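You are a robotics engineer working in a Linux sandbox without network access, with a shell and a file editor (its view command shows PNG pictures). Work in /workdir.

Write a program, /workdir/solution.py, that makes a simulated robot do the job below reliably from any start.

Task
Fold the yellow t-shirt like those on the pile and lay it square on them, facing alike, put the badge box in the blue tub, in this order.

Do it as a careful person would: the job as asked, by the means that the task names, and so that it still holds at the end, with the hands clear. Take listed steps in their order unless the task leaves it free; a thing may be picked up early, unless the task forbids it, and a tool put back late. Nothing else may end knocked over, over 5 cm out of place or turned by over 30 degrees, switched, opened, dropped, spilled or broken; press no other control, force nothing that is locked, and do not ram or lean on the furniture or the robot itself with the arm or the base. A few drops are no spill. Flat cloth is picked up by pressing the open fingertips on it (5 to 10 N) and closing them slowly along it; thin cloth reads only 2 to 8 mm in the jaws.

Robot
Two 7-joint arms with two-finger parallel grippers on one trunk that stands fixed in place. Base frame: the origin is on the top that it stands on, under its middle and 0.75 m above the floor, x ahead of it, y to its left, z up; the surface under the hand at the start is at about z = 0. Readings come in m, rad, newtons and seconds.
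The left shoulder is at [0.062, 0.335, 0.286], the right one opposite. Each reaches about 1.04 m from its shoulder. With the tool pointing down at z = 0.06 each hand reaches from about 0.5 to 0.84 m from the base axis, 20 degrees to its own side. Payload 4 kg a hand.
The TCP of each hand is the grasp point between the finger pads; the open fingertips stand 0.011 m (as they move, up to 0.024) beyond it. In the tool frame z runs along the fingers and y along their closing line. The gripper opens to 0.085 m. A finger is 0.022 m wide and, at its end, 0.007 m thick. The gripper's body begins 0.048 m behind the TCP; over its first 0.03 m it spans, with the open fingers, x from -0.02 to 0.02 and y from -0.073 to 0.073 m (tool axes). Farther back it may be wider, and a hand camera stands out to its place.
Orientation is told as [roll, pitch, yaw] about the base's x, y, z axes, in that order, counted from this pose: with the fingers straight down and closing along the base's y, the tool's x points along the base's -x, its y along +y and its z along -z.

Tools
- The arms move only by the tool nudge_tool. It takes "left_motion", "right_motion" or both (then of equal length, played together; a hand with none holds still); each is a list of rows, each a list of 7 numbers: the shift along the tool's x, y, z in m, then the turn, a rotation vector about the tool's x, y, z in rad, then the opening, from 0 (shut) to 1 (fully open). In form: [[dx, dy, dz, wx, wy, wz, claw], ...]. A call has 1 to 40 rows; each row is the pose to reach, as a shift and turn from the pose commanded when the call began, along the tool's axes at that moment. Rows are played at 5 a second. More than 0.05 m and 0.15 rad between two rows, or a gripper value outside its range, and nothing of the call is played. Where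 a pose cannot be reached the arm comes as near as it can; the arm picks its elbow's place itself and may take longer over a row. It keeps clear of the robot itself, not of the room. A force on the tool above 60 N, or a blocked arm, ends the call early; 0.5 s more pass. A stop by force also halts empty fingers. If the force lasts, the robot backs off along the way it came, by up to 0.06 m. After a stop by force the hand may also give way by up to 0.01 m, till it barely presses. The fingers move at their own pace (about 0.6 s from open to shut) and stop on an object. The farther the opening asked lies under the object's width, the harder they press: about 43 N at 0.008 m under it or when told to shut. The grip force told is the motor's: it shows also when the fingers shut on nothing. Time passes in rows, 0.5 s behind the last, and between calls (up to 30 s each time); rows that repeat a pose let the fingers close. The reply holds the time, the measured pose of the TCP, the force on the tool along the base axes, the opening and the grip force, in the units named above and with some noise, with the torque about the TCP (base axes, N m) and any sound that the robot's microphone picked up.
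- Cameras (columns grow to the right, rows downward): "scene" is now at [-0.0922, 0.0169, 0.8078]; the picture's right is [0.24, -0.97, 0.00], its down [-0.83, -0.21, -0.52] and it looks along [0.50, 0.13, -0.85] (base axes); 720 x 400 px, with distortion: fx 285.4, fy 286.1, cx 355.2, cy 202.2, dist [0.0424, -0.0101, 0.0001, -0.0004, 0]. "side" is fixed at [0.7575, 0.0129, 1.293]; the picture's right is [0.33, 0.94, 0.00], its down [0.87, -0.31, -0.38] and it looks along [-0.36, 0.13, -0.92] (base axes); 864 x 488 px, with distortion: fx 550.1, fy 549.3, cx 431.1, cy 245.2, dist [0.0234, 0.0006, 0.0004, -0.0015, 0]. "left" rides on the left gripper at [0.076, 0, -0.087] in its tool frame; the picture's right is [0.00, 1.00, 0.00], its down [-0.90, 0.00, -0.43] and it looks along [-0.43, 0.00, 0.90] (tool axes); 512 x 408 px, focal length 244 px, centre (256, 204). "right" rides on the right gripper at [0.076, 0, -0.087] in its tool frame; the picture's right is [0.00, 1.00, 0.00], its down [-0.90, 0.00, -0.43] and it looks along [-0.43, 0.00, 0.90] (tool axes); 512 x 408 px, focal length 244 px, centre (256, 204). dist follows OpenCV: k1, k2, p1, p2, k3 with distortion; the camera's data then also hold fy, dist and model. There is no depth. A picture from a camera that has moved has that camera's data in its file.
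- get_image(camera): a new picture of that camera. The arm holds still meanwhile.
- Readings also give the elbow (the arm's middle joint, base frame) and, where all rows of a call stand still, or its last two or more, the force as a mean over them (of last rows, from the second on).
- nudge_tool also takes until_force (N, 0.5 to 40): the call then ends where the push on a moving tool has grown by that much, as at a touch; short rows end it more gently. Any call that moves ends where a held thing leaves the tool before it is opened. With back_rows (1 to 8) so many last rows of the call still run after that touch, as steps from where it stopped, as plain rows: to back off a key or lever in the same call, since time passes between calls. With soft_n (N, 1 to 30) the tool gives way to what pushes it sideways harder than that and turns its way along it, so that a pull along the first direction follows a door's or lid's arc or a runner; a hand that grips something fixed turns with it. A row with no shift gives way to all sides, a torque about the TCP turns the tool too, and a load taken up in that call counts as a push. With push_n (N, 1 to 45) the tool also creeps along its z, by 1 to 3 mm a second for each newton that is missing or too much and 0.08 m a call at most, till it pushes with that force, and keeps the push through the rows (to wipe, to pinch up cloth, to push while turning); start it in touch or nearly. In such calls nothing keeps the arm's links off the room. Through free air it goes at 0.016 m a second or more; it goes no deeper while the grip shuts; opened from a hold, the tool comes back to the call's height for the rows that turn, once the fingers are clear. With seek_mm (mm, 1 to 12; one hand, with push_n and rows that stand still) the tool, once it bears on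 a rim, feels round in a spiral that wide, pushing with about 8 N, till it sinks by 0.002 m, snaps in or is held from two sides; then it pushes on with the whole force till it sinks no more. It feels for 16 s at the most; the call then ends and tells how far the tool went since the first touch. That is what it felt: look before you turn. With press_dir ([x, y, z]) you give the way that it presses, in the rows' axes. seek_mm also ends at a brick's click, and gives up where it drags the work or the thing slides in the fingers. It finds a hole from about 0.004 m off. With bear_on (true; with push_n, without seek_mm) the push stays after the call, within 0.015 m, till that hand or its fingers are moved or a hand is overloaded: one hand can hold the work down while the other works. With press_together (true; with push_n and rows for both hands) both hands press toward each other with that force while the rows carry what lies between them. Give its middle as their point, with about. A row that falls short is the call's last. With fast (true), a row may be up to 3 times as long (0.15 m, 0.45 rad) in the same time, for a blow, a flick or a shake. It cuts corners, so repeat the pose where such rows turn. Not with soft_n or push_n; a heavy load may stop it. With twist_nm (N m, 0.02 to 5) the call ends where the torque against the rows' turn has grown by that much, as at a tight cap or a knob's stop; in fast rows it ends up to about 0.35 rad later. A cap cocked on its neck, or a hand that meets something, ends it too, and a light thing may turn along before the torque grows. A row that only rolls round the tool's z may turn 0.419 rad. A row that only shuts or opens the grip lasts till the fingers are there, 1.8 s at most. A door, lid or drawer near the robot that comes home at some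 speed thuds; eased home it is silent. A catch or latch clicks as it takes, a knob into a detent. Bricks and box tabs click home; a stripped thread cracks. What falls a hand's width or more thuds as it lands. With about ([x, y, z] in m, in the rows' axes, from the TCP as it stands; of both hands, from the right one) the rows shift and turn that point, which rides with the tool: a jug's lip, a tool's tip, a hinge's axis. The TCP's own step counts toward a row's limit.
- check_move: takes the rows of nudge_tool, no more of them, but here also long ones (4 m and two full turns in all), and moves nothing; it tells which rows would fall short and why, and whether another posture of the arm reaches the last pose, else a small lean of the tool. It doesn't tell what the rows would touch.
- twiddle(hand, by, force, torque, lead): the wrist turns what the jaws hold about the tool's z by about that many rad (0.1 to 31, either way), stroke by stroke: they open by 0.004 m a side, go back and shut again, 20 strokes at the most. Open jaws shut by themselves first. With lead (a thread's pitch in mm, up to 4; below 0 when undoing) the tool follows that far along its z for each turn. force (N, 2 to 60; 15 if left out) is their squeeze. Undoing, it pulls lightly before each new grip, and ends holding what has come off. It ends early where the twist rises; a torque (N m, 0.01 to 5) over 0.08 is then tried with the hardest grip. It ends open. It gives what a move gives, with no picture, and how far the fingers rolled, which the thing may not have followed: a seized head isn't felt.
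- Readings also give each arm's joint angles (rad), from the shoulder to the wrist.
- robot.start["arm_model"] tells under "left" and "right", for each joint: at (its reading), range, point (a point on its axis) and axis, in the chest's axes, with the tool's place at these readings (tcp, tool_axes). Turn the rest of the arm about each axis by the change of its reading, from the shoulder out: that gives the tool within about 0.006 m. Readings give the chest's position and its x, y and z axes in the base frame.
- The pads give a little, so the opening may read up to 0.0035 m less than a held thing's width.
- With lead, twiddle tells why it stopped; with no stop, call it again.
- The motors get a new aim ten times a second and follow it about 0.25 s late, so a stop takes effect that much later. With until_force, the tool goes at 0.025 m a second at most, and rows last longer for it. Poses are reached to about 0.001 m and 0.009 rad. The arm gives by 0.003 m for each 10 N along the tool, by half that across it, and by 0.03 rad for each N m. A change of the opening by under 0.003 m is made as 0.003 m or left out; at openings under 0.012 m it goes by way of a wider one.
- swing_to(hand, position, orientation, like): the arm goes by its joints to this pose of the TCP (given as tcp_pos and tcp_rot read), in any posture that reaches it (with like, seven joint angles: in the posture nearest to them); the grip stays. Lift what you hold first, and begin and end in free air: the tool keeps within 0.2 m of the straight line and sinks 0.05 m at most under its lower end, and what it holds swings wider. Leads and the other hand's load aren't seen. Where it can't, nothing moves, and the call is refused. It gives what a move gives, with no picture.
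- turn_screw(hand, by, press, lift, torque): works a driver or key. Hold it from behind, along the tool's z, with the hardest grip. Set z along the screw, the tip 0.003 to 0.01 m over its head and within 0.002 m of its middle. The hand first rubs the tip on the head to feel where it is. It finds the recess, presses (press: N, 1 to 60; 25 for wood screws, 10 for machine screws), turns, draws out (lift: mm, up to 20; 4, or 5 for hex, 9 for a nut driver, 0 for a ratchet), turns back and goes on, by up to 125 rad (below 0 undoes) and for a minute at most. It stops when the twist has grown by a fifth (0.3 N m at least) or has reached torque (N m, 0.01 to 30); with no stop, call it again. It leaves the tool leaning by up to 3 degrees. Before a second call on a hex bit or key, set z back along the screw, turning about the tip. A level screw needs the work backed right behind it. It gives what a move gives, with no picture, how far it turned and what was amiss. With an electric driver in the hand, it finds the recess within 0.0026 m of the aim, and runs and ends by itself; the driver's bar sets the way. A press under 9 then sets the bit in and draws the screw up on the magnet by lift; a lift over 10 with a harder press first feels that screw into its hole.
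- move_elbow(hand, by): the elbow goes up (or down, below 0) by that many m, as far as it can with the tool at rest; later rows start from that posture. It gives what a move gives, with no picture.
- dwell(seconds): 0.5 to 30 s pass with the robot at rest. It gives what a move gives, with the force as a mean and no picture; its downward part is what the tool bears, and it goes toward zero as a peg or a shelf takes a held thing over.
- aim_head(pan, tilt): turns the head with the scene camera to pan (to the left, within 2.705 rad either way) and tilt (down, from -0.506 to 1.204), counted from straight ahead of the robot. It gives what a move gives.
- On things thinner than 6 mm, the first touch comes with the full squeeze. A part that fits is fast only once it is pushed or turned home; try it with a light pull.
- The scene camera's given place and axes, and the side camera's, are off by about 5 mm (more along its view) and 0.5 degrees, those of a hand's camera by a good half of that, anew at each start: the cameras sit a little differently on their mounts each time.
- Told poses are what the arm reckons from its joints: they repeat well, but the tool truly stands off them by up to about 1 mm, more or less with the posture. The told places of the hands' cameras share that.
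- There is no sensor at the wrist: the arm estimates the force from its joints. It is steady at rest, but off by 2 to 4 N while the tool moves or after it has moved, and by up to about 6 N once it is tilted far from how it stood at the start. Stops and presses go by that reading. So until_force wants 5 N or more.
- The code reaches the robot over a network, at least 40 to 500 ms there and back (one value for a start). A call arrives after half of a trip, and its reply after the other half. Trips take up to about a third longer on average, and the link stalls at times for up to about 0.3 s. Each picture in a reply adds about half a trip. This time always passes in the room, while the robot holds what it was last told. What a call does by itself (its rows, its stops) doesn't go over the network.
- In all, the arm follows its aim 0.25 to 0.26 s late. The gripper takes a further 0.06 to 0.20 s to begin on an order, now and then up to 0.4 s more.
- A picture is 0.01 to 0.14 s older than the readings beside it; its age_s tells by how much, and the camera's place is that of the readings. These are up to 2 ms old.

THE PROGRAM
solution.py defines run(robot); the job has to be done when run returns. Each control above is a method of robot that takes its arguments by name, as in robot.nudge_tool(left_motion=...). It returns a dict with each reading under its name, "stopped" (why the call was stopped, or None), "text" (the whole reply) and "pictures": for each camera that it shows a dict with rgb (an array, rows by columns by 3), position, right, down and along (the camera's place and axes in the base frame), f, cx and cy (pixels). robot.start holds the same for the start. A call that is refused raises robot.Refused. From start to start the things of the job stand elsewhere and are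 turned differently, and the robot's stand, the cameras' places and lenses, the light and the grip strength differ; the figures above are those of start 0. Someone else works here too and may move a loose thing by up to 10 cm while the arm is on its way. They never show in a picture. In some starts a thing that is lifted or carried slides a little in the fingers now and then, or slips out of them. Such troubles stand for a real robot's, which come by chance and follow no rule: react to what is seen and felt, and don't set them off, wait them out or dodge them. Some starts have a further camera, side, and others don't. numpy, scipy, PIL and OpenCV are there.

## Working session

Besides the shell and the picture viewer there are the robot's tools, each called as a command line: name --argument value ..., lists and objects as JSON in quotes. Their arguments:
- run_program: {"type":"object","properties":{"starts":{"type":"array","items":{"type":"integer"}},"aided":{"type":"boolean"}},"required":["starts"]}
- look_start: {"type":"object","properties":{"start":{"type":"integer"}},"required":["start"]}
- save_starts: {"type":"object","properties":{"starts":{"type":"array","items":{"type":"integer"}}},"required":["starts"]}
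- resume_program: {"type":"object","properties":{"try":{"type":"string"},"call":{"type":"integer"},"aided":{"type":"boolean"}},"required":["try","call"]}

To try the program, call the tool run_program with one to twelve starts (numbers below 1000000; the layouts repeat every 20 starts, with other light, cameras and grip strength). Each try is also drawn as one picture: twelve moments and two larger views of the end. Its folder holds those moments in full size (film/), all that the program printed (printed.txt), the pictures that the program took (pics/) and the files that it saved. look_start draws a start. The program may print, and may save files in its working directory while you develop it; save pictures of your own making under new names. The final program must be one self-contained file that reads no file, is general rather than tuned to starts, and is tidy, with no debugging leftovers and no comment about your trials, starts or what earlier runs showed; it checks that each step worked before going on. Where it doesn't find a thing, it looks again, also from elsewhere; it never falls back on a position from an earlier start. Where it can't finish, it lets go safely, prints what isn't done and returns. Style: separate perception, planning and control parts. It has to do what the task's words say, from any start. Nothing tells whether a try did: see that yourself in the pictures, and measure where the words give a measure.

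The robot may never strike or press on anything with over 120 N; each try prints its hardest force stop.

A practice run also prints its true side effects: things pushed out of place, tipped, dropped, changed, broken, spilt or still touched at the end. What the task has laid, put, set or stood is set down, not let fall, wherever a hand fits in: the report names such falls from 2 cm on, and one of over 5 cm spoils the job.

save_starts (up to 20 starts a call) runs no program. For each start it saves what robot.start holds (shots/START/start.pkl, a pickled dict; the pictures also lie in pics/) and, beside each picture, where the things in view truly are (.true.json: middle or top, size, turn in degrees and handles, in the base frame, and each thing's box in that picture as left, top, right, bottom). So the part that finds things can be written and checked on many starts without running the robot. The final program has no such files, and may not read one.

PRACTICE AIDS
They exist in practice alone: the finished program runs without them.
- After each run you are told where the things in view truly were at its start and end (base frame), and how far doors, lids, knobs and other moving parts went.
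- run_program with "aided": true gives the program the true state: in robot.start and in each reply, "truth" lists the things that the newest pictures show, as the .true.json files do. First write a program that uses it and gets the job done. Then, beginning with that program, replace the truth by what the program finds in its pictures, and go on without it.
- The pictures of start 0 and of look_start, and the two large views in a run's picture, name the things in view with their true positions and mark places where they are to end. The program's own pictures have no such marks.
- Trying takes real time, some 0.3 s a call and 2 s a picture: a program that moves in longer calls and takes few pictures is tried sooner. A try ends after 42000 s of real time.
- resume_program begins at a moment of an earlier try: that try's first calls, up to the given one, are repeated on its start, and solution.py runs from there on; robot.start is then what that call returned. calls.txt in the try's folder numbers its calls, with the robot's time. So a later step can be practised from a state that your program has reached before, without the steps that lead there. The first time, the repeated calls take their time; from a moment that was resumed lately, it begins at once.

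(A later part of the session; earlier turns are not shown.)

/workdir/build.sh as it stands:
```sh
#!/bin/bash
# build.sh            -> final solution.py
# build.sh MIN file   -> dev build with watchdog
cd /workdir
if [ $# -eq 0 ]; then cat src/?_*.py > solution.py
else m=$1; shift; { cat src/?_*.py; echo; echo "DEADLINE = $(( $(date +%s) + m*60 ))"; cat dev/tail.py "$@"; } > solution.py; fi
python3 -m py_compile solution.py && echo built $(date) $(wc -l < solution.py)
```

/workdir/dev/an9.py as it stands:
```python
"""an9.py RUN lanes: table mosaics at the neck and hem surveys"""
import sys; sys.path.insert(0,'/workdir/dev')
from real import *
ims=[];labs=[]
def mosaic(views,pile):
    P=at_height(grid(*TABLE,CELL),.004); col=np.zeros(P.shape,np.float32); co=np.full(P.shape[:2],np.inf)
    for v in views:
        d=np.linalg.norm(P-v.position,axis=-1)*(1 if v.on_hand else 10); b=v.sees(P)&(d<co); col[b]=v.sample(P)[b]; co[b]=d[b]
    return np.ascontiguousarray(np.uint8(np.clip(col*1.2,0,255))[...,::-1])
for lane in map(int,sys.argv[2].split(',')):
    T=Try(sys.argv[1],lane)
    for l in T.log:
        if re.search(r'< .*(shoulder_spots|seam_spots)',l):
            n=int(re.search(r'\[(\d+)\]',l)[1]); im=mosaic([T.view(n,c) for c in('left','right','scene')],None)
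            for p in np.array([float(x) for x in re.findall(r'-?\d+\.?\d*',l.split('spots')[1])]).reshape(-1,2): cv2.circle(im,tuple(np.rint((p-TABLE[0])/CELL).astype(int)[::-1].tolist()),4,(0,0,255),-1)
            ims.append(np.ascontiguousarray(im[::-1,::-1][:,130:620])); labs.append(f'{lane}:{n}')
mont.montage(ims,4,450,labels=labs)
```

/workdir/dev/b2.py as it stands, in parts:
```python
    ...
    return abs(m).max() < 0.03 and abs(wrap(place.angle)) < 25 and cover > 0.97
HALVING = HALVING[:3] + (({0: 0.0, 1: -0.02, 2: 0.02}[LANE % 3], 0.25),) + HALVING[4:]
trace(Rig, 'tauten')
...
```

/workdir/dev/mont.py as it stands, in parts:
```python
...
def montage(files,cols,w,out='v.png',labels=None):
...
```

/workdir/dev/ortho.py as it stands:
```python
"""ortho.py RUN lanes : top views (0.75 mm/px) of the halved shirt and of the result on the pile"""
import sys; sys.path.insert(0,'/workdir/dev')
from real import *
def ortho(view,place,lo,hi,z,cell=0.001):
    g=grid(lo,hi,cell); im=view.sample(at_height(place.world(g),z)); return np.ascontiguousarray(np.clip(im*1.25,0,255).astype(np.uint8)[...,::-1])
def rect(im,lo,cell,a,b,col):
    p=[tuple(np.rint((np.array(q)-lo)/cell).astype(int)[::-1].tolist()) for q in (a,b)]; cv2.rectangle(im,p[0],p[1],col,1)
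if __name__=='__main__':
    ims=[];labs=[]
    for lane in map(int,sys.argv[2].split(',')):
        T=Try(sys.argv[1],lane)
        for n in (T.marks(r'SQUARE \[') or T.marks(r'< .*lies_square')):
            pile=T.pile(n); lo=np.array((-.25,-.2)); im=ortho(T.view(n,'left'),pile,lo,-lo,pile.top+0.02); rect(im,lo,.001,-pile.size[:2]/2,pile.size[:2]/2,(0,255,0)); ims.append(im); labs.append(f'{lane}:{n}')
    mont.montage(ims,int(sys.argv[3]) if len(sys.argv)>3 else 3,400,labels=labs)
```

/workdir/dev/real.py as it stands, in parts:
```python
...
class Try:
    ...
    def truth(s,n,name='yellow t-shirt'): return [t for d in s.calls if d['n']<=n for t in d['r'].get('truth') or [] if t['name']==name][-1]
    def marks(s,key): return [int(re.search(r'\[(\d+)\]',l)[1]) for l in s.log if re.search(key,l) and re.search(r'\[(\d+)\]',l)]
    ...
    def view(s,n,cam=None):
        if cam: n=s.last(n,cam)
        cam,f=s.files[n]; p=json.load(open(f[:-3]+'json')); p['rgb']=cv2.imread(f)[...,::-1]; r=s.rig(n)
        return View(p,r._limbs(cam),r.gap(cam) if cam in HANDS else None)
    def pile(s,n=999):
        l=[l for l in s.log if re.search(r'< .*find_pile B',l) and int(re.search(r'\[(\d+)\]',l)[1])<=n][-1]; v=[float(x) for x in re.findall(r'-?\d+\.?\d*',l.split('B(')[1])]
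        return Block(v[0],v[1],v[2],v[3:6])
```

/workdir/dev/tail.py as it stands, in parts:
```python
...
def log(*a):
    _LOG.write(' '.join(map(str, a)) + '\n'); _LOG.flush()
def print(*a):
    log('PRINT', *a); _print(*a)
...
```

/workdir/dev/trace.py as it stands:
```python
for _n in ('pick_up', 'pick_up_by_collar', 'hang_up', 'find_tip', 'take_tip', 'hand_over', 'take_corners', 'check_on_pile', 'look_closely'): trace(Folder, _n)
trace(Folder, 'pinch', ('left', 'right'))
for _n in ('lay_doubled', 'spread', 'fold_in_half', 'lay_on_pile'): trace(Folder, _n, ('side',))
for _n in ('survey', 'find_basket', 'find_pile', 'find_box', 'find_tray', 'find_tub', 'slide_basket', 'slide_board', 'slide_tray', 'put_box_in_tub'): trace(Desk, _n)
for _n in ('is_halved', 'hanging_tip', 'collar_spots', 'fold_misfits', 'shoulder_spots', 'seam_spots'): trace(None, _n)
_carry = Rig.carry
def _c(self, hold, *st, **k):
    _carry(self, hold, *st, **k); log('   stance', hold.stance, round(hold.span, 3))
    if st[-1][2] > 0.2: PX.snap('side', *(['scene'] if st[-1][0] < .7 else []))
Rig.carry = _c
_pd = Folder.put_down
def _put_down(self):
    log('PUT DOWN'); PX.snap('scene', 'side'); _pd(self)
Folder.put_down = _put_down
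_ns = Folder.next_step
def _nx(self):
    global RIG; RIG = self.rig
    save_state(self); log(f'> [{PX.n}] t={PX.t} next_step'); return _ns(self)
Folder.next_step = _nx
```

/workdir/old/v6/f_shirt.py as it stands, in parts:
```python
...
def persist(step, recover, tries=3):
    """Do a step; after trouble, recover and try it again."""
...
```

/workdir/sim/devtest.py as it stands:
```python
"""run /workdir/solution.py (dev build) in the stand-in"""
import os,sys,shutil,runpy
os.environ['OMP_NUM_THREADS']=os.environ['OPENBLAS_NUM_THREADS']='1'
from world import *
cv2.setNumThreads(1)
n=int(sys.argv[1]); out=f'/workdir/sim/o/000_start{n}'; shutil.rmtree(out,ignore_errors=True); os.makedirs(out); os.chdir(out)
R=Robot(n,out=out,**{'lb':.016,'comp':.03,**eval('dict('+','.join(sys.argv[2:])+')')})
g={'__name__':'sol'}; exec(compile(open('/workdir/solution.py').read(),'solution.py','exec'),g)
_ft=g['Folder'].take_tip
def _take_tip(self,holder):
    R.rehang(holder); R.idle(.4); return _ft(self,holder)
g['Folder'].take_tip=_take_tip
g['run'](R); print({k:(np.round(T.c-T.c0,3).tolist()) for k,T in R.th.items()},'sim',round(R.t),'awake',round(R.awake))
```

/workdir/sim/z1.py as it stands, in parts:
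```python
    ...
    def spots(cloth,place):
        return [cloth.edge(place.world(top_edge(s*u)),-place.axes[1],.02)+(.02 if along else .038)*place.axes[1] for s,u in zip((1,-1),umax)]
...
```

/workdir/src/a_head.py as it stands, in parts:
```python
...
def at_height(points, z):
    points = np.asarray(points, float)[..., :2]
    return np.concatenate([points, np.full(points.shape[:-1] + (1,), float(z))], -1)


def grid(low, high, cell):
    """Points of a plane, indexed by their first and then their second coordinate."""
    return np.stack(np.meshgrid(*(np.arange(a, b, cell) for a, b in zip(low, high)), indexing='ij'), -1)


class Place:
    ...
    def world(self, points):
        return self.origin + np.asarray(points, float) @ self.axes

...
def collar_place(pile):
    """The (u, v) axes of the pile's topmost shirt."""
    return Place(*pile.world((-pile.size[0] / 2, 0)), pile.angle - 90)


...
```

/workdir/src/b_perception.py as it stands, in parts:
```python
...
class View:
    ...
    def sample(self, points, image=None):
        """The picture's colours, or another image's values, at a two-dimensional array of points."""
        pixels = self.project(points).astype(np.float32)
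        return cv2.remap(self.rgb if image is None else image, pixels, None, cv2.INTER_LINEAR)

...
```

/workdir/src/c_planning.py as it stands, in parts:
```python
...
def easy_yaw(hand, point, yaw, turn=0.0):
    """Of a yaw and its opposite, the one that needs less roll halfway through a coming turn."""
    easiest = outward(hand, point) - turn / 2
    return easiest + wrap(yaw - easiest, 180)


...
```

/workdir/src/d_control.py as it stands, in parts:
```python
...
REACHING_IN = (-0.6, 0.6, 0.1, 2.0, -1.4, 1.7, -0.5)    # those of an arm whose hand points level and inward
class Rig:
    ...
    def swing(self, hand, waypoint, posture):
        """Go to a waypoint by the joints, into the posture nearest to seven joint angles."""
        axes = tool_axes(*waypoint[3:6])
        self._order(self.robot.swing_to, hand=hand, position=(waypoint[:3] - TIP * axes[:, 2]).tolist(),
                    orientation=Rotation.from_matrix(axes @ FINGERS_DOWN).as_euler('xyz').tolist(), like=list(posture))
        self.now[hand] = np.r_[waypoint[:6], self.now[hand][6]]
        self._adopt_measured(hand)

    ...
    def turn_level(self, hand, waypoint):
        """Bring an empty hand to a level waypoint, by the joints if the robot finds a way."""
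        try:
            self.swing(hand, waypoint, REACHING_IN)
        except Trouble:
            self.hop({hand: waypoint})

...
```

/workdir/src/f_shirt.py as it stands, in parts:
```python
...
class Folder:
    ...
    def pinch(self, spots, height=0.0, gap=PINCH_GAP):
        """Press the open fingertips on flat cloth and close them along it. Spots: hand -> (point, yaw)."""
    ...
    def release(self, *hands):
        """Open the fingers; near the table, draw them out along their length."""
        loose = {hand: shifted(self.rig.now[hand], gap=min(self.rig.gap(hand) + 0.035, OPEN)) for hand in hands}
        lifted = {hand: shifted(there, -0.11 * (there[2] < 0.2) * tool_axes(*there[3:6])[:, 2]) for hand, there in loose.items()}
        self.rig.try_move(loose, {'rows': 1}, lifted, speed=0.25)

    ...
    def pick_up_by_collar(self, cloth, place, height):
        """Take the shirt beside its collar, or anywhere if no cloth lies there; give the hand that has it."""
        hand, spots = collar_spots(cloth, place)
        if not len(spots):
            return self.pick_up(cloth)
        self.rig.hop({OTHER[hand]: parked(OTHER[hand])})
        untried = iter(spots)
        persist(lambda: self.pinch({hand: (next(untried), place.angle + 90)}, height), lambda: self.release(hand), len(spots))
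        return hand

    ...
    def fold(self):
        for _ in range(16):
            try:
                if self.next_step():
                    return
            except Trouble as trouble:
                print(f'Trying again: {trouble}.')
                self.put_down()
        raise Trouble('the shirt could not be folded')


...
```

```bash
cd /workdir && python3 - <<'E'
def sub(p,a,b):
    s=open(p).read(); assert s.count(a)==1,(p,a); open(p,'w').write(s.replace(a,b))
sub('src/f_shirt.py','''        untried = iter(spots)
        persist(lambda: self.pinch({hand: (next(untried), place.angle + 90)}, height), lambda: self.release(hand), len(spots))
''','''        untried, yaw = iter(spots), easy_yaw(hand, spots[0], place.angle + 90)
        persist(lambda: self.pinch({hand: (next(untried), yaw)}, height), lambda: self.release(hand), len(spots))
''')
sub('src/d_control.py','''        """Bring an empty hand to a level waypoint, by the joints if the robot finds a way."""
        try:
            self.swing(hand, waypoint, REACHING_IN)''','''        """Bring an empty hand to a level waypoint, by the joints if the robot finds a way."""
        try:
            self.swing(hand, waypoint + (0, 0, 0, 0, 4, 0, 0), REACHING_IN)     # the dip avoids gimbal lock''')
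sub('src/f_shirt.py','for _ in range(16):','for _ in range(24):')
sub('dev/b2.py','{0: 0.0, 1: -0.02, 2: 0.02}','{0: -0.03, 1: 0.0, 2: -0.06}')
E
./build.sh 30 dev/trace.py dev/b2.py && cd sim && (timeout 100 python3 devtest.py 0 > /tmp/dt0.txt 2>&1 & timeout 100 python3 devtest.py 5 > /tmp/dt1.txt 2>&1; wait); cat /tmp/dt0.txt /tmp/dt1.txt; grep "HALVED\|SQUARE\|TROUBLE\|Error\|STOPPED" o/000_start[05]/log.txt | cut -c1-200
```

```text
built Fri Jan 1 19:56:20 UTC 2027 1610
o/000_start0/log.txt:  HALVED strict False [ 0.1   -0.019] angle 136.6 cover 1.0 creased 0.0
o/000_start0/log.txt:  HALVED strict False [ 0.1   -0.054] angle 127.4 cover 0.989 creased 0.8
o/000_start0/log.txt:  HALVED strict False [-0.034 -0.029] angle -2.3 cover 0.999 creased 3.3
o/000_start5/log.txt:  HALVED strict False [-0.081  0.1  ] angle 42.6 cover 0.961 creased 2.1
o/000_start5/log.txt:  HALVED strict False [-0.03  -0.018] angle -2.2 cover 0.977 creased 9.8
```

```bash
cd /workdir && mkdir -p old/v13 && cp src/*.py old/v13/ && ./build.sh 150 dev/trace.py dev/b2.py
```

```text
built Fri Jan 1 19:58:10 UTC 2027 1610
```

run_program --starts '[0,1,2,3,4,11]' --aided true

```text
start 0: the program ran to its end; ended at 1039 s after 509 calls; force stops 0; side effects: shirt basket was pushed out of place; picture: runs/015_start0/film.png
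truly, at the start (base frame, m): yellow t-shirt middle [0.398, -0.129, 0.05], its own corners (two of the hem, then the upper outer ends) [[0.357, -0.226, 0.006], [0.374, -0.195, 0.006], [0.438, -0.226, 0.035], [0.425, -0.224, 0.008]], the middle of its top edge [0.42, -0.07, 0.083], 13% lying open; badge box middle [0.669, 0.55, 0.019], turned 81.0 degrees; fair tub top [0.657, 0.706, 0.004], turned 88.0 degrees; shirt basket middle [0.404, -0.125, 0.03], turned 90.0 degrees; folded yellow t-shirt middle [0.376, 0.734, 0.035], turned 93.0 degrees; helper tray middle [0.669, 0.55, 0.005], turned 77.0 degrees; folded yellow t-shirt middle [0.372, 0.728, 0.015], turned 90.0 degrees; yellow plug middle [0.147, 0.425, 0.012], turned -91.0 degrees; shirt board middle [0.378, 0.732, 0.003], turned 91.0 degrees
truly, at the end (base frame, m): yellow t-shirt middle [0.337, 0.046, 0.007], its own corners (two of the hem, then the upper outer ends) [[0.615, -0.233, 0.002], [0.719, 0.221, 0.016], [0.232, 0.296, 0.001], [0.182, -0.173, 0.031]], the middle of its top edge [0.201, 0.056, 0.014], 73% lying open; badge box middle [0.669, 0.55, 0.019], turned 81.0 degrees; fair tub top [0.657, 0.706, 0.004], turned 88.0 degrees; yellow plug middle [0.147, 0.425, 0.012], turned -91.0 degrees; grey plug middle [0.079, 0.435, 0.011], turned -178.0 degrees; blue plug middle [0.113, 0.455, 0.011], turned -178.0 degrees; white plug middle [0.011, 0.42, 0.012], turned -78.0 degrees; green plug middle [0.045, 0.47, 0.011], turned -21.0 degrees; shirt basket middle [0.403, -0.367, 0.03], turned 91.0 degrees; red plug middle [-0.023, 0.46, 0.011], turned -5.0 degrees
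Trying again: the shirt does not lie flat.
Trying again: the shirt does not lie spread out with its print up.

start 1: the program ran to its end; ended at 422 s after 209 calls; force stops 0; side effects: shirt board was pushed out of place; shirt basket was pushed out of place; picture: runs/015_start1/film.png
truly, at the start (base frame, m): yellow t-shirt middle [0.404, -0.097, 0.05], its own corners (two of the hem, then the upper outer ends) [[0.369, -0.196, 0.006], [0.384, -0.164, 0.006], [0.45, -0.191, 0.035], [0.436, -0.19, 0.008]], the middle of its top edge [0.423, -0.036, 0.083], 12% lying open; badge box middle [0.652, 0.503, 0.019], turned 80.0 degrees; fair tub top [0.647, 0.7, 0.004], turned 90.0 degrees; shirt basket middle [0.41, -0.093, 0.03], turned 94.0 degrees; folded yellow t-shirt middle [0.376, 0.732, 0.035], turned 91.0 degrees; folded yellow t-shirt middle [0.37, 0.728, 0.015], turned 89.0 degrees; shirt board middle [0.377, 0.73, 0.003], turned 90.0 degrees; helper tray middle [0.652, 0.503, 0.005], turned 76.0 degrees; blue tub middle [0.647, 0.7, 0.018], turned 90.0 degrees
truly, at the end (base frame, m): yellow t-shirt middle [0.387, 0.423, 0.059], its own corners (two of the hem, then the upper outer ends) [[0.266, 0.383, 0.059], [0.274, 0.455, 0.056], [0.339, 0.382, 0.046], [0.322, 0.444, 0.059]], the middle of its top edge [0.198, 0.427, 0.047], 29% lying open; badge box middle [0.652, 0.503, 0.019], turned 80.0 degrees; fair tub top [0.647, 0.7, 0.004], turned 90.0 degrees; folded yellow t-shirt middle [0.378, 0.421, 0.035], turned 92.0 degrees; folded yellow t-shirt middle [0.372, 0.415, 0.015], turned 89.0 degrees; shirt board middle [0.379, 0.408, 0.003], turned 90.0 degrees; shirt basket middle [0.411, -0.365, 0.03], turned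 90.0 degrees; helper tray middle [0.652, 0.503, 0.005], turned 76.0 degrees; yellow plug middle [0.147, 0.425, 0.012], turned -91.0 degrees; blue plug middle [0.113, 0.455, 0.011], turned -178.0 degrees
Trying again: the shirt does not lie flat.

start 2: the program ran to its end; ended at 240 s after 117 calls; force stops 0; side effects: shirt board was pushed out of place; shirt basket was pushed out of place; picture: runs/015_start2/film.png
truly, at the start (base frame, m): yellow t-shirt middle [0.404, -0.115, 0.05], its own corners (two of the hem, then the upper outer ends) [[0.373, -0.215, 0.006], [0.387, -0.183, 0.006], [0.453, -0.207, 0.035], [0.44, -0.207, 0.008]], the middle of its top edge [0.421, -0.054, 0.083], 12% lying open; badge box middle [0.677, 0.514, 0.019], turned -174.0 degrees; fair tub top [0.647, 0.695, 0.004], turned 93.0 degrees; shirt basket middle [0.41, -0.111, 0.03], turned 96.0 degrees; helper tray middle [0.677, 0.514, 0.005], turned -178.0 degrees; folded yellow t-shirt middle [0.376, 0.732, 0.035], turned 91.0 degrees; folded yellow t-shirt middle [0.37, 0.728, 0.015], turned 89.0 degrees; yellow plug middle [0.147, 0.425, 0.012], turned -91.0 degrees; shirt board middle [0.377, 0.73, 0.003], turned 90.0 degrees
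truly, at the end (base frame, m): yellow t-shirt middle [0.396, 0.405, 0.059], its own corners (two of the hem, then the upper outer ends) [[0.269, 0.363, 0.047], [0.252, 0.426, 0.047], [0.35, 0.368, 0.052], [0.336, 0.452, 0.062]], the middle of its top edge [0.21, 0.403, 0.047], 28% lying open; badge box middle [0.677, 0.514, 0.019], turned -174.0 degrees; fair tub top [0.647, 0.695, 0.004], turned 93.0 degrees; folded yellow t-shirt middle [0.376, 0.404, 0.035], turned 91.0 degrees; folded yellow t-shirt middle [0.371, 0.398, 0.015], turned 89.0 degrees; shirt board middle [0.379, 0.392, 0.003], turned 90.0 degrees; shirt basket middle [0.408, -0.365, 0.03], turned 91.0 degrees; yellow plug middle [0.147, 0.425, 0.012], turned -91.0 degrees; helper tray middle [0.677, 0.514, 0.005], turned -178.0 degrees; blue plug middle [0.113, 0.455, 0.011], turned -178.0 degrees

start 3: the program ran to its end; ended at 371 s after 166 calls; force stops 0; side effects: shirt board was pushed out of place; helper tray was pushed out of place; shirt basket was pushed out of place; picture: runs/015_start3/film.png
truly, at the start (base frame, m): yellow t-shirt middle [0.399, -0.1, 0.05], its own corners (two of the hem, then the upper outer ends) [[0.365, -0.2, 0.006], [0.38, -0.168, 0.006], [0.446, -0.194, 0.035], [0.432, -0.193, 0.008]], the middle of its top edge [0.416, -0.04, 0.083], 12% lying open; badge box middle [0.626, 0.463, 0.019], turned 165.0 degrees; fair tub top [0.667, 0.68, 0.004], turned 92.0 degrees; shirt basket middle [0.404, -0.096, 0.03], turned 94.0 degrees; helper tray middle [0.626, 0.463, 0.005], turned 161.0 degrees; folded yellow t-shirt middle [0.376, 0.732, 0.035], turned 91.0 degrees; folded yellow t-shirt middle [0.37, 0.728, 0.015], turned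 89.0 degrees
truly, at the end (base frame, m): yellow t-shirt middle [0.408, 0.413, 0.059], its own corners (two of the hem, then the upper outer ends) [[0.272, 0.363, 0.047], [0.297, 0.388, 0.05], [0.346, 0.392, 0.048], [0.355, 0.461, 0.056]], the middle of its top edge [0.22, 0.421, 0.047], 28% lying open; badge box middle [0.658, 0.538, 0.019], turned 167.0 degrees; fair tub top [0.667, 0.68, 0.004], turned 92.0 degrees; folded yellow t-shirt middle [0.374, 0.414, 0.035], turned 91.0 degrees; folded yellow t-shirt middle [0.369, 0.409, 0.015], turned 89.0 degrees; shirt board middle [0.377, 0.402, 0.003], turned 90.0 degrees; shirt basket middle [0.408, -0.364, 0.03], turned 92.0 degrees; helper tray middle [0.652, 0.533, 0.005], turned 167.0 degrees; yellow plug middle [0.147, 0.425, 0.012], turned -91.0 degrees; blue plug middle [0.113, 0.455, 0.011], turned -178.0 degrees
Trying again: the robot refused a move (it found no way there; nothing moved).

start 4: the program ran to its end; ended at 218 s after 119 calls; force stops 0; side effects: shirt board was pushed out of place; shirt basket was pushed out of place; picture: runs/015_start4/film.png
truly, at the start (base frame, m): yellow t-shirt middle [0.409, -0.108, 0.05], its own corners (two of the hem, then the upper outer ends) [[0.365, -0.204, 0.006], [0.383, -0.174, 0.006], [0.446, -0.206, 0.035], [0.432, -0.205, 0.008]], the middle of its top edge [0.433, -0.05, 0.083], 13% lying open; badge box middle [0.661, 0.517, 0.019], turned 67.0 degrees; fair tub top [0.647, 0.7, 0.004], turned 90.0 degrees; shirt basket middle [0.415, -0.105, 0.03], turned 88.0 degrees; helper tray middle [0.661, 0.517, 0.005], turned 63.0 degrees; folded yellow t-shirt middle [0.377, 0.726, 0.035], turned 92.0 degrees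; folded yellow t-shirt middle [0.371, 0.721, 0.015], turned 89.0 degrees; shirt board middle [0.378, 0.724, 0.003], turned 91.0 degrees; blue tub middle [0.647, 0.7, 0.018], turned 90.0 degrees; yellow plug middle [0.147, 0.425, 0.012], turned -91.0 degrees
truly, at the end (base frame, m): yellow t-shirt middle [0.403, 0.418, 0.058], its own corners (two of the hem, then the upper outer ends) [[0.281, 0.381, 0.052], [0.281, 0.418, 0.048], [0.351, 0.373, 0.046], [0.35, 0.463, 0.056]], the middle of its top edge [0.211, 0.419, 0.047], 28% lying open; badge box middle [0.661, 0.517, 0.019], turned 67.0 degrees; fair tub top [0.647, 0.7, 0.004], turned 90.0 degrees; folded yellow t-shirt middle [0.378, 0.417, 0.035], turned 92.0 degrees; folded yellow t-shirt middle [0.377, 0.418, 0.015], turned 91.0 degrees; shirt board middle [0.383, 0.426, 0.003], turned 93.0 degrees; shirt basket middle [0.418, -0.364, 0.03], turned 90.0 degrees; helper tray middle [0.661, 0.517, 0.005], turned 63.0 degrees; yellow plug middle [0.147, 0.425, 0.012], turned -91.0 degrees; blue plug middle [0.113, 0.455, 0.011], turned -178.0 degrees

start 11: the program ran to its end; ended at 239 s after 133 calls; force stops 0; side effects: shirt basket was pushed out of place; shirt board was pushed out of place; picture: runs/015_start11/film.png
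truly, at the start (base frame, m): yellow t-shirt middle [0.4, -0.131, 0.05], its own corners (two of the hem, then the upper outer ends) [[0.352, -0.224, 0.006], [0.371, -0.195, 0.006], [0.433, -0.23, 0.035], [0.419, -0.228, 0.008]], the middle of its top edge [0.427, -0.073, 0.083], 12% lying open; badge box middle [0.659, 0.511, 0.019], turned -158.0 degrees; fair tub top [0.671, 0.699, 0.004], turned 90.0 degrees; shirt basket middle [0.407, -0.128, 0.03], turned 86.0 degrees
truly, at the end (base frame, m): yellow t-shirt middle [0.402, 0.41, 0.059], its own corners (two of the hem, then the upper outer ends) [[0.254, 0.337, 0.047], [0.305, 0.393, 0.047], [0.36, 0.371, 0.046], [0.337, 0.456, 0.06]], the middle of its top edge [0.212, 0.41, 0.047], 28% lying open; badge box middle [0.659, 0.511, 0.019], turned -158.0 degrees; fair tub top [0.671, 0.699, 0.004], turned 90.0 degrees; folded yellow t-shirt middle [0.375, 0.407, 0.035], turned 92.0 degrees; folded yellow t-shirt middle [0.37, 0.401, 0.015], turned 89.0 degrees; shirt board middle [0.377, 0.396, 0.003], turned 90.0 degrees; shirt basket middle [0.411, -0.366, 0.03], turned 90.0 degrees; helper tray middle [0.659, 0.511, 0.005], turned -162.0 degrees; yellow plug middle [0.147, 0.425, 0.012], turned -91.0 degrees; blue plug middle [0.113, 0.455, 0.011], turned -178.0 degrees
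```

```bash
cd /workdir && cp -r runs/015_* keep/ && for l in 0 1 2 3 4 11; do echo "== $l"; grep "HALVED\|SQUARE\|TROUBLE\|Error\|STOPPED\|PRINT\|find_neck\|find_hem\|REFUSED" runs/015_start$l/log.txt | cut -c1-330; done; python3 dev/ortho.py 015 1,2,3,4,11 3
```

```text
== 0
  find_neck 0.0055 None area 0.035
  find_neck 0.0035 P([ 0.518 -0.066] 56) area 0.197
< [73] t=151.5 find_hem P([0.024 0.084] -92)
< [73] t=151.5 fold_in_half TROUBLE the shirt does not lie flat
PRINT Trying again: the shirt does not lie flat.
  HALVED strict False [0.1 0.1] angle -87.8 cover 0.844 creased 17.6
  find_neck 0.0066 None area 0.157
  HALVED strict False [ 0.1   -0.066] angle 133.7 cover 0.982 creased 2.8
  find_neck 0.0066 None area 0.138
  HALVED strict False [ 0.1   -0.019] angle 130.9 cover 1.0 creased 0.6
  find_neck 0.0062 None area 0.127
  find_neck 0.0065 None area 0.201
  find_neck 0.0019 P([0.449 0.409] 134) area 0.199
< [344] t=692.2 find_hem P([-0.006 -0.048] -77)
< [344] t=692.2 fold_in_half TROUBLE the shirt does not lie spread out with its print up
PRINT Trying again: the shirt does not lie spread out with its print up.
  find_neck 0.0058 None area 0.258
  find_neck 0.0065 None area 0.167
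  HALVED strict False [-0.099  0.1  ] angle 40.4 cover 0.886 creased 27.3
  find_neck 0.0057 None area 0.208
  HALVED strict False [-0.099  0.1  ] angle 34.5 cover 0.777 creased 4.0
  find_neck 0.0015 P([ 0.456 -0.108] 45) area 0.204
STOPPED Fri Jan  1 22:28:22 2027
== 1
  find_neck 0.0055 None area 0.037
  find_neck 0.0012 P([ 0.498 -0.073] 51) area 0.209
< [73] t=145.3 find_hem P([0.034 0.059] -92)
< [73] t=145.3 fold_in_half TROUBLE the shirt does not lie flat
PRINT Trying again: the shirt does not lie flat.
  HALVED strict False [0.1 0.1] angle -81.6 cover 0.963 creased 18.1
  find_neck 0.0056 None area 0.180
  find_neck 0.0011 P([0.53  0.368] 128) area 0.217
< [158] t=314.8 find_hem P([0.02  0.045] -89)
  HALVED strict True [ 0.001 -0.009] angle 1.0 cover 1.0 creased 0.2
  SQUARE [201] offset [-0.006 -0.009] angle 0.9 min [-0.012 -0.008 -0.006] max [ 0.003 -0.002  0.006] creased 14.8 False {'name': 'yellow t-shirt', 'centre': [0.387, 0.423, 0.059], 'corners': [[0.559, 0.541, 0.071], [0.212, 0.546, 0.058], [0.224, 0.283, 0.056], [0.551, 0.304, 0.072]], 'top_z': 0.091, 'own_corners': [[0.266, 0.38
STOPPED Fri Jan  1 20:58:16 2027
== 2
  find_neck 0.0054 None area 0.037
  find_neck 0.0013 P([ 0.505 -0.065] 52) area 0.204
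< [71] t=142.9 find_hem P([0.029 0.081] -91)
  HALVED strict True [-0.006 -0.001] angle -2.0 cover 1.0 creased 1.2
  SQUARE [109] offset [0.006 0.001] angle 2.3 min [-0.009 -0.007 -0.008] max [ 0.008 -0.    -0.001] creased 23.2 False {'name': 'yellow t-shirt', 'centre': [0.396, 0.405, 0.059], 'corners': [[0.539, 0.525, 0.065], [0.213, 0.523, 0.06], [0.245, 0.25, 0.047], [0.574, 0.279, 0.062]], 'top_z': 0.092, 'own_corners': [[0.269, 0.363, 0
STOPPED Fri Jan  1 20:31:16 2027
== 3
  find_neck 0.0055 None area 0.037
   REFUSED swing_to it found no way there; nothing moved
PRINT Trying again: the robot refused a move (it found no way there; nothing moved).
  find_neck 0.0065 None area 0.150
  find_neck 0.0021 P([ 0.39 -0.15] 35) area 0.191
< [117] t=269.5 find_hem P([0.013 0.129] -98)
  HALVED strict True [-0.006  0.003] angle 0.1 cover 1.0 creased 3.9
  SQUARE [157] offset [-0.003  0.006] angle 0.2 min [ 0.005 -0.006 -0.009] max [ 0.027 -0.001 -0.003] creased 7.6 False {'name': 'yellow t-shirt', 'centre': [0.408, 0.413, 0.059], 'corners': [[0.567, 0.532, 0.073], [0.219, 0.534, 0.057], [0.242, 0.278, 0.057], [0.57, 0.29, 0.078]], 'top_z': 0.095, 'own_corners': [[0.272, 0.363, 
STOPPED Fri Jan  1 20:48:43 2027
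== 4
  find_neck 0.0055 None area 0.037
  find_neck 0.0013 P([ 0.487 -0.073] 49) area 0.200
< [71] t=134.0 find_hem P([0.033 0.068] -93)
  HALVED strict True [-0.003  0.001] angle -2.4 cover 1.0 creased 0.0
  SQUARE [111] offset [-0.009 -0.005] angle 3.3 min [-0.009 -0.011 -0.005] max [ 0.004 -0.006  0.003] creased 0.4 True {'name': 'yellow t-shirt', 'centre': [0.403, 0.418, 0.058], 'corners': [[0.539, 0.549, 0.087], [0.21, 0.541, 0.061], [0.241, 0.276, 0.058], [0.567, 0.286, 0.065]], 'top_z': 0.11, 'own_corners': [[0.281, 0.381, 0
STOPPED Fri Jan  1 20:30:38 2027
== 11
  find_neck 0.0054 None area 0.037
  find_neck 0.0013 P([ 0.528 -0.052] 53) area 0.211
< [85] t=155.7 find_hem P([0.018 0.064] -91)
  HALVED strict True [-0.002 -0.007] angle 1.3 cover 1.0 creased 5.7
  SQUARE [125] offset [0.002 0.002] angle 1.4 min [-0.001 -0.008 -0.004] max [ 0.022 -0.002  0.003] creased 8.0 False {'name': 'yellow t-shirt', 'centre': [0.402, 0.41, 0.059], 'corners': [[0.559, 0.534, 0.076], [0.235, 0.536, 0.058], [0.241, 0.259, 0.048], [0.556, 0.28, 0.065]], 'top_z': 0.104, 'own_corners': [[0.254, 0.337, 0.
STOPPED Fri Jan  1 20:32:49 2027
```

View /workdir/sim/v.png

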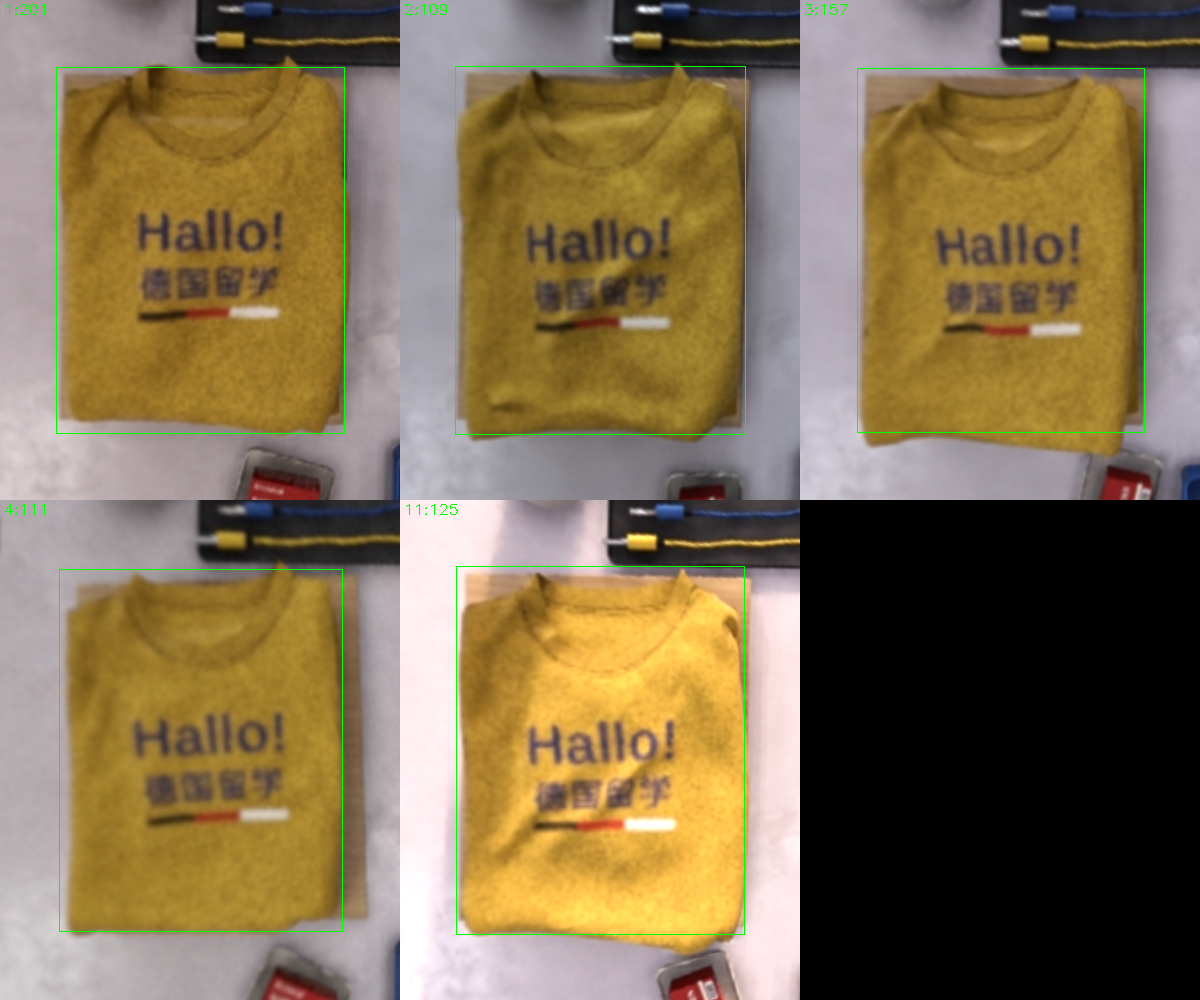

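```bash
cd /workdir && nproc; for d in runs/013_* runs/014_* runs/015_*; do echo $d $(head -1 $d/log.txt) $(tail -1 $d/log.txt); done; python3 dev/an9.py 015 0,1,2,3,4,11
```

```text
2
runs/013_start17 LANE 17 Fri Jan 1 11:40:41 2027 END 384.4 Fri Jan 1 13:25:54 2027
runs/013_start18 LANE 18 Fri Jan 1 11:40:40 2027 END 526.1 Fri Jan 1 14:24:48 2027
runs/013_start19 LANE 19 Fri Jan 1 11:40:40 2027 END 649.3 Fri Jan 1 14:59:53 2027
runs/013_start2 LANE 2 Fri Jan 1 11:40:40 2027 END 543.9 Fri Jan 1 14:34:17 2027
runs/013_start3 LANE 3 Fri Jan 1 11:40:38 2027 END 635.4 Fri Jan 1 14:54:13 2027
runs/014_start5 LANE 5 Fri Jan 1 17:18:34 2027 END 229.2 Fri Jan 1 17:54:29 2027
runs/014_start6 LANE 6 Fri Jan 1 17:18:35 2027 END 261.5 Fri Jan 1 17:58:01 2027
runs/014_start7 LANE 7 Fri Jan 1 17:18:35 2027 END 304.0 Fri Jan 1 18:02:09 2027
runs/014_start8 LANE 8 Fri Jan 1 17:18:34 2027 END 788.7 Fri Jan 1 19:14:09 2027
runs/014_start9 LANE 9 Fri Jan 1 17:18:34 2027 END 255.9 Fri Jan 1 17:57:57 2027
runs/015_start0 LANE 0 Fri Jan 1 19:58:55 2027 END 1038.9 Fri Jan 1 22:28:22 2027
runs/015_start1 LANE 1 Fri Jan 1 19:58:56 2027 END 421.1 Fri Jan 1 20:58:16 2027
runs/015_start11 LANE 11 Fri Jan 1 19:58:56 2027 END 238.7 Fri Jan 1 20:32:49 2027
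runs/015_start2 LANE 2 Fri Jan 1 19:58:56 2027 END 239.5 Fri Jan 1 20:31:16 2027
runs/015_start3 LANE 3 Fri Jan 1 19:58:55 2027 END 370.6 Fri Jan 1 20:48:43 2027
runs/015_start4 LANE 4 Fri Jan 1 19:58:53 2027 END 218.1 Fri Jan 1 20:30:38 2027
```

View /workdir/sim/v.png

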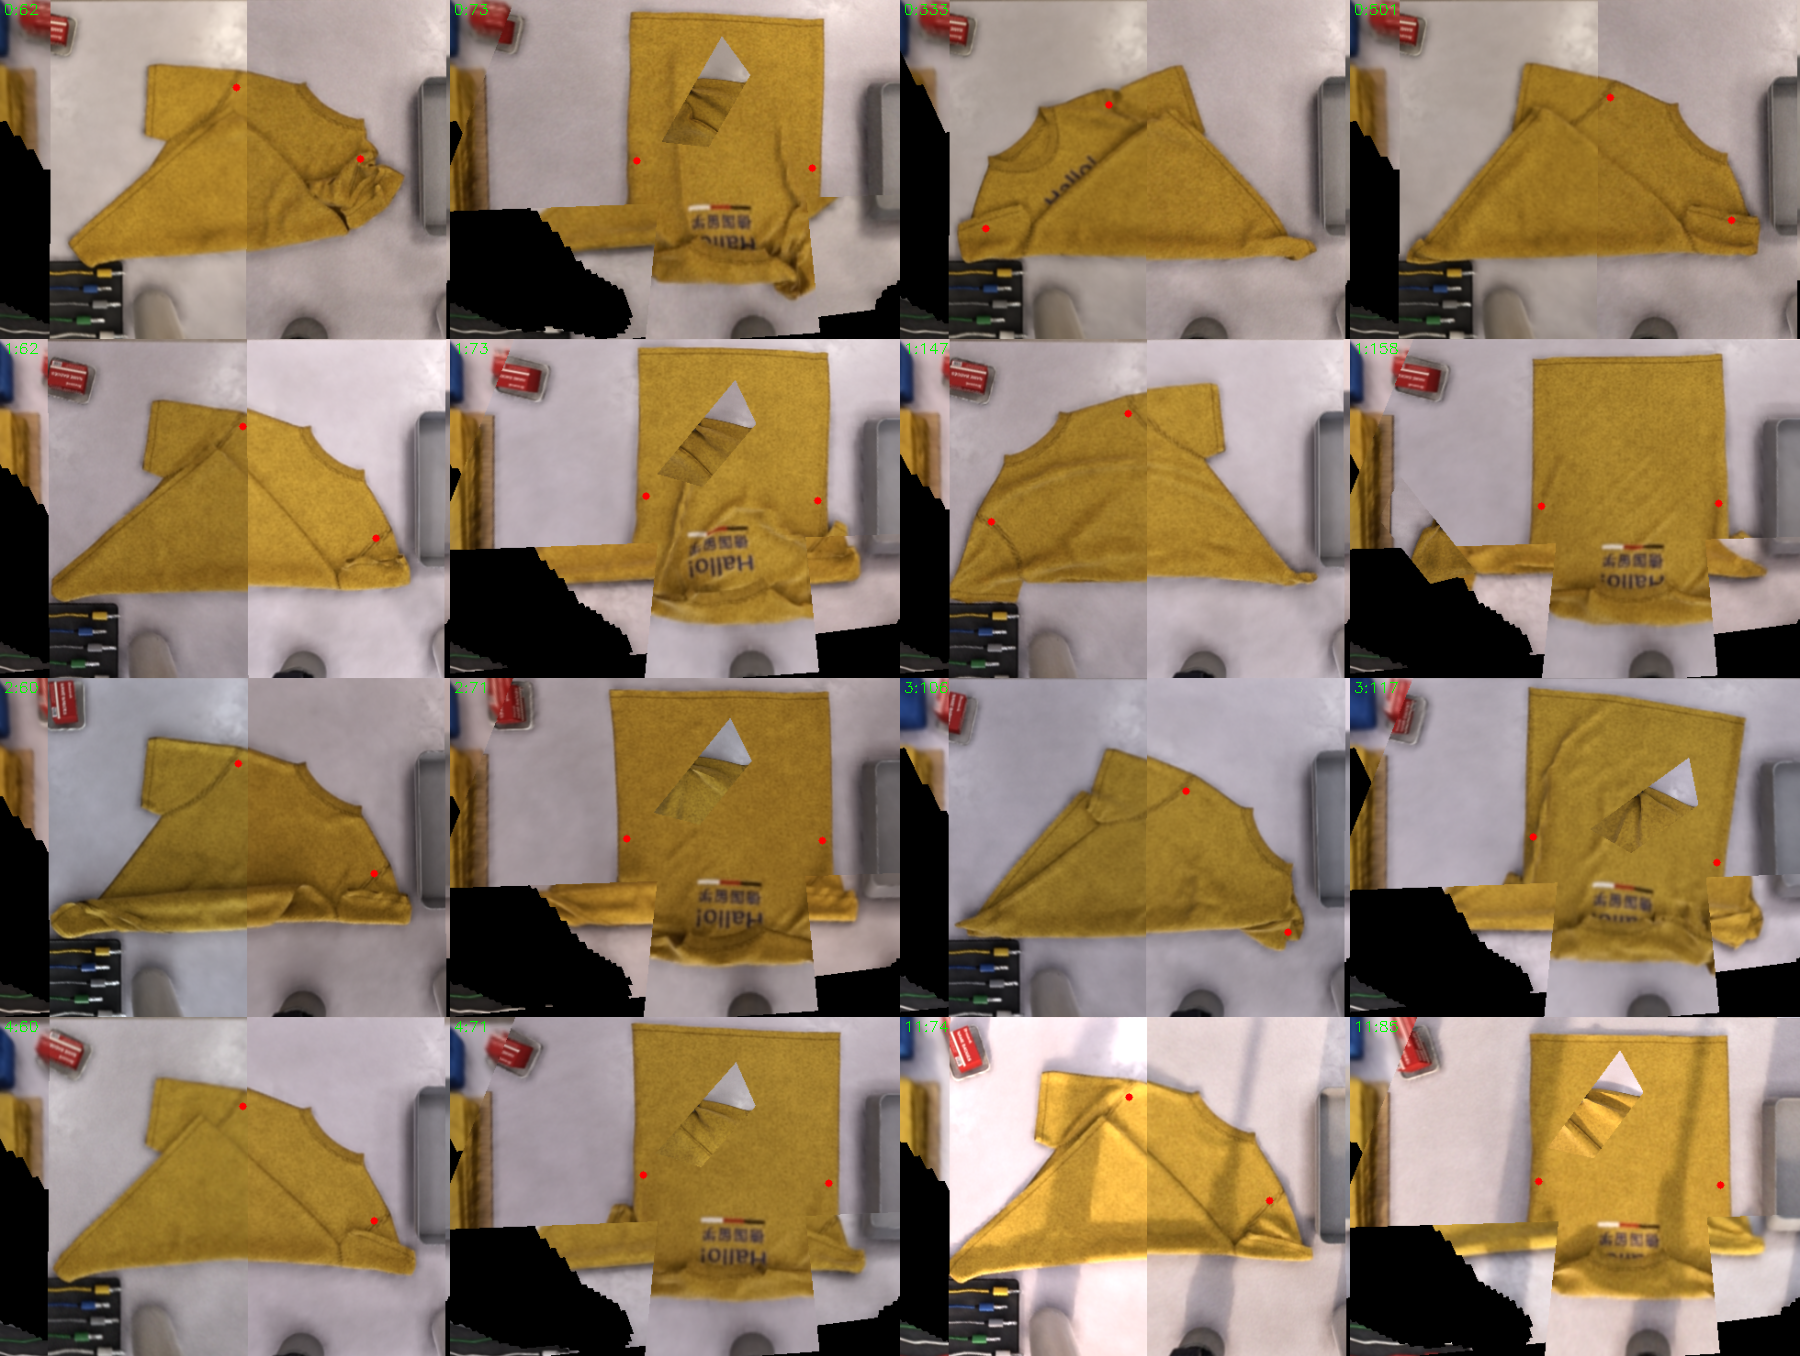

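```bash
cd /workdir && cat > dev/st1.py <<'E'
import sys; sys.path.insert(0,'/workdir/dev')
from real import *
import time
def relief(views, points, heights, s=4):
    def grain(view, z):
        shade = np.log(view.sample(at_height(points, z)).sum(-1) + 10)
        fine = cv2.GaussianBlur(shade, (0, 0), 0.6) - cv2.GaussianBlur(shade, (0, 0), 2)
        return fine / np.sqrt(cv2.GaussianBlur(fine ** 2, (0, 0), 2) + 1e-6)
    match = np.array([cv2.GaussianBlur(grain(views[0], z) * grain(views[1], z), (0, 0), s) for z in heights])
    return heights[match.argmax(0)], match.max(0)
if __name__=='__main__':
  ims=[];labs=[]
  for lane in map(int,sys.argv[2].split(',')):
    T=Try(sys.argv[1],lane); n=T.marks(r'SQUARE \[')[0]; pile=T.pile(n); ls=sorted(k for k,(c,f) in T.files.items() if c=='left' and k>=n)
    for a,b in ((0,1),(2,3)):
        vs=[T.view(ls[a]),T.view(ls[b])]; print(lane,vs[0].position,vs[1].position,T.truth(n)['top_z'])
        pts=collar_place(pile).world(grid((.2,-.05),(.601,.43),.002)*(-1,1)+(.4,0)); t=time.time()
        h,m=relief(vs,pts,np.arange(0,.125,.002))
        col=cv2.applyColorMap(np.uint8(np.clip((h-.03)/.08,0,1)*255),cv2.COLORMAP_JET)*(m>.35)[...,None]
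        ims.append(np.ascontiguousarray(np.hstack([np.uint8(col).transpose(1,0,2),np.uint8(vs[0].sample(np.dstack([pts,h*0+.06]))[...,::-1].transpose(1,0,2))]))); labs.append(f'{lane}')
  mont.montage(ims,2,800,labels=labs)
E
python3 dev/st1.py 015 1,2,3,4,11
```

```text
1 [0.375 0.529 0.53 ] [0.374 0.43  0.531] 0.091
1 [0.329 0.498 0.411] [0.42  0.498 0.41 ] 0.091
2 [0.379 0.51  0.53 ] [0.38  0.41  0.531] 0.092
2 [0.336 0.479 0.411] [0.424 0.48  0.411] 0.092
3 [0.376 0.522 0.53 ] [0.375 0.423 0.53 ] 0.095
3 [0.331 0.492 0.41 ] [0.42  0.493 0.41 ] 0.095
4 [0.38  0.526 0.53 ] [0.38  0.425 0.53 ] 0.11
4 [0.337 0.494 0.41 ] [0.426 0.495 0.41 ] 0.11
11 [0.378 0.514 0.53 ] [0.378 0.415 0.53 ] 0.104
11 [0.333 0.484 0.41 ] [0.423 0.484 0.409] 0.104
```

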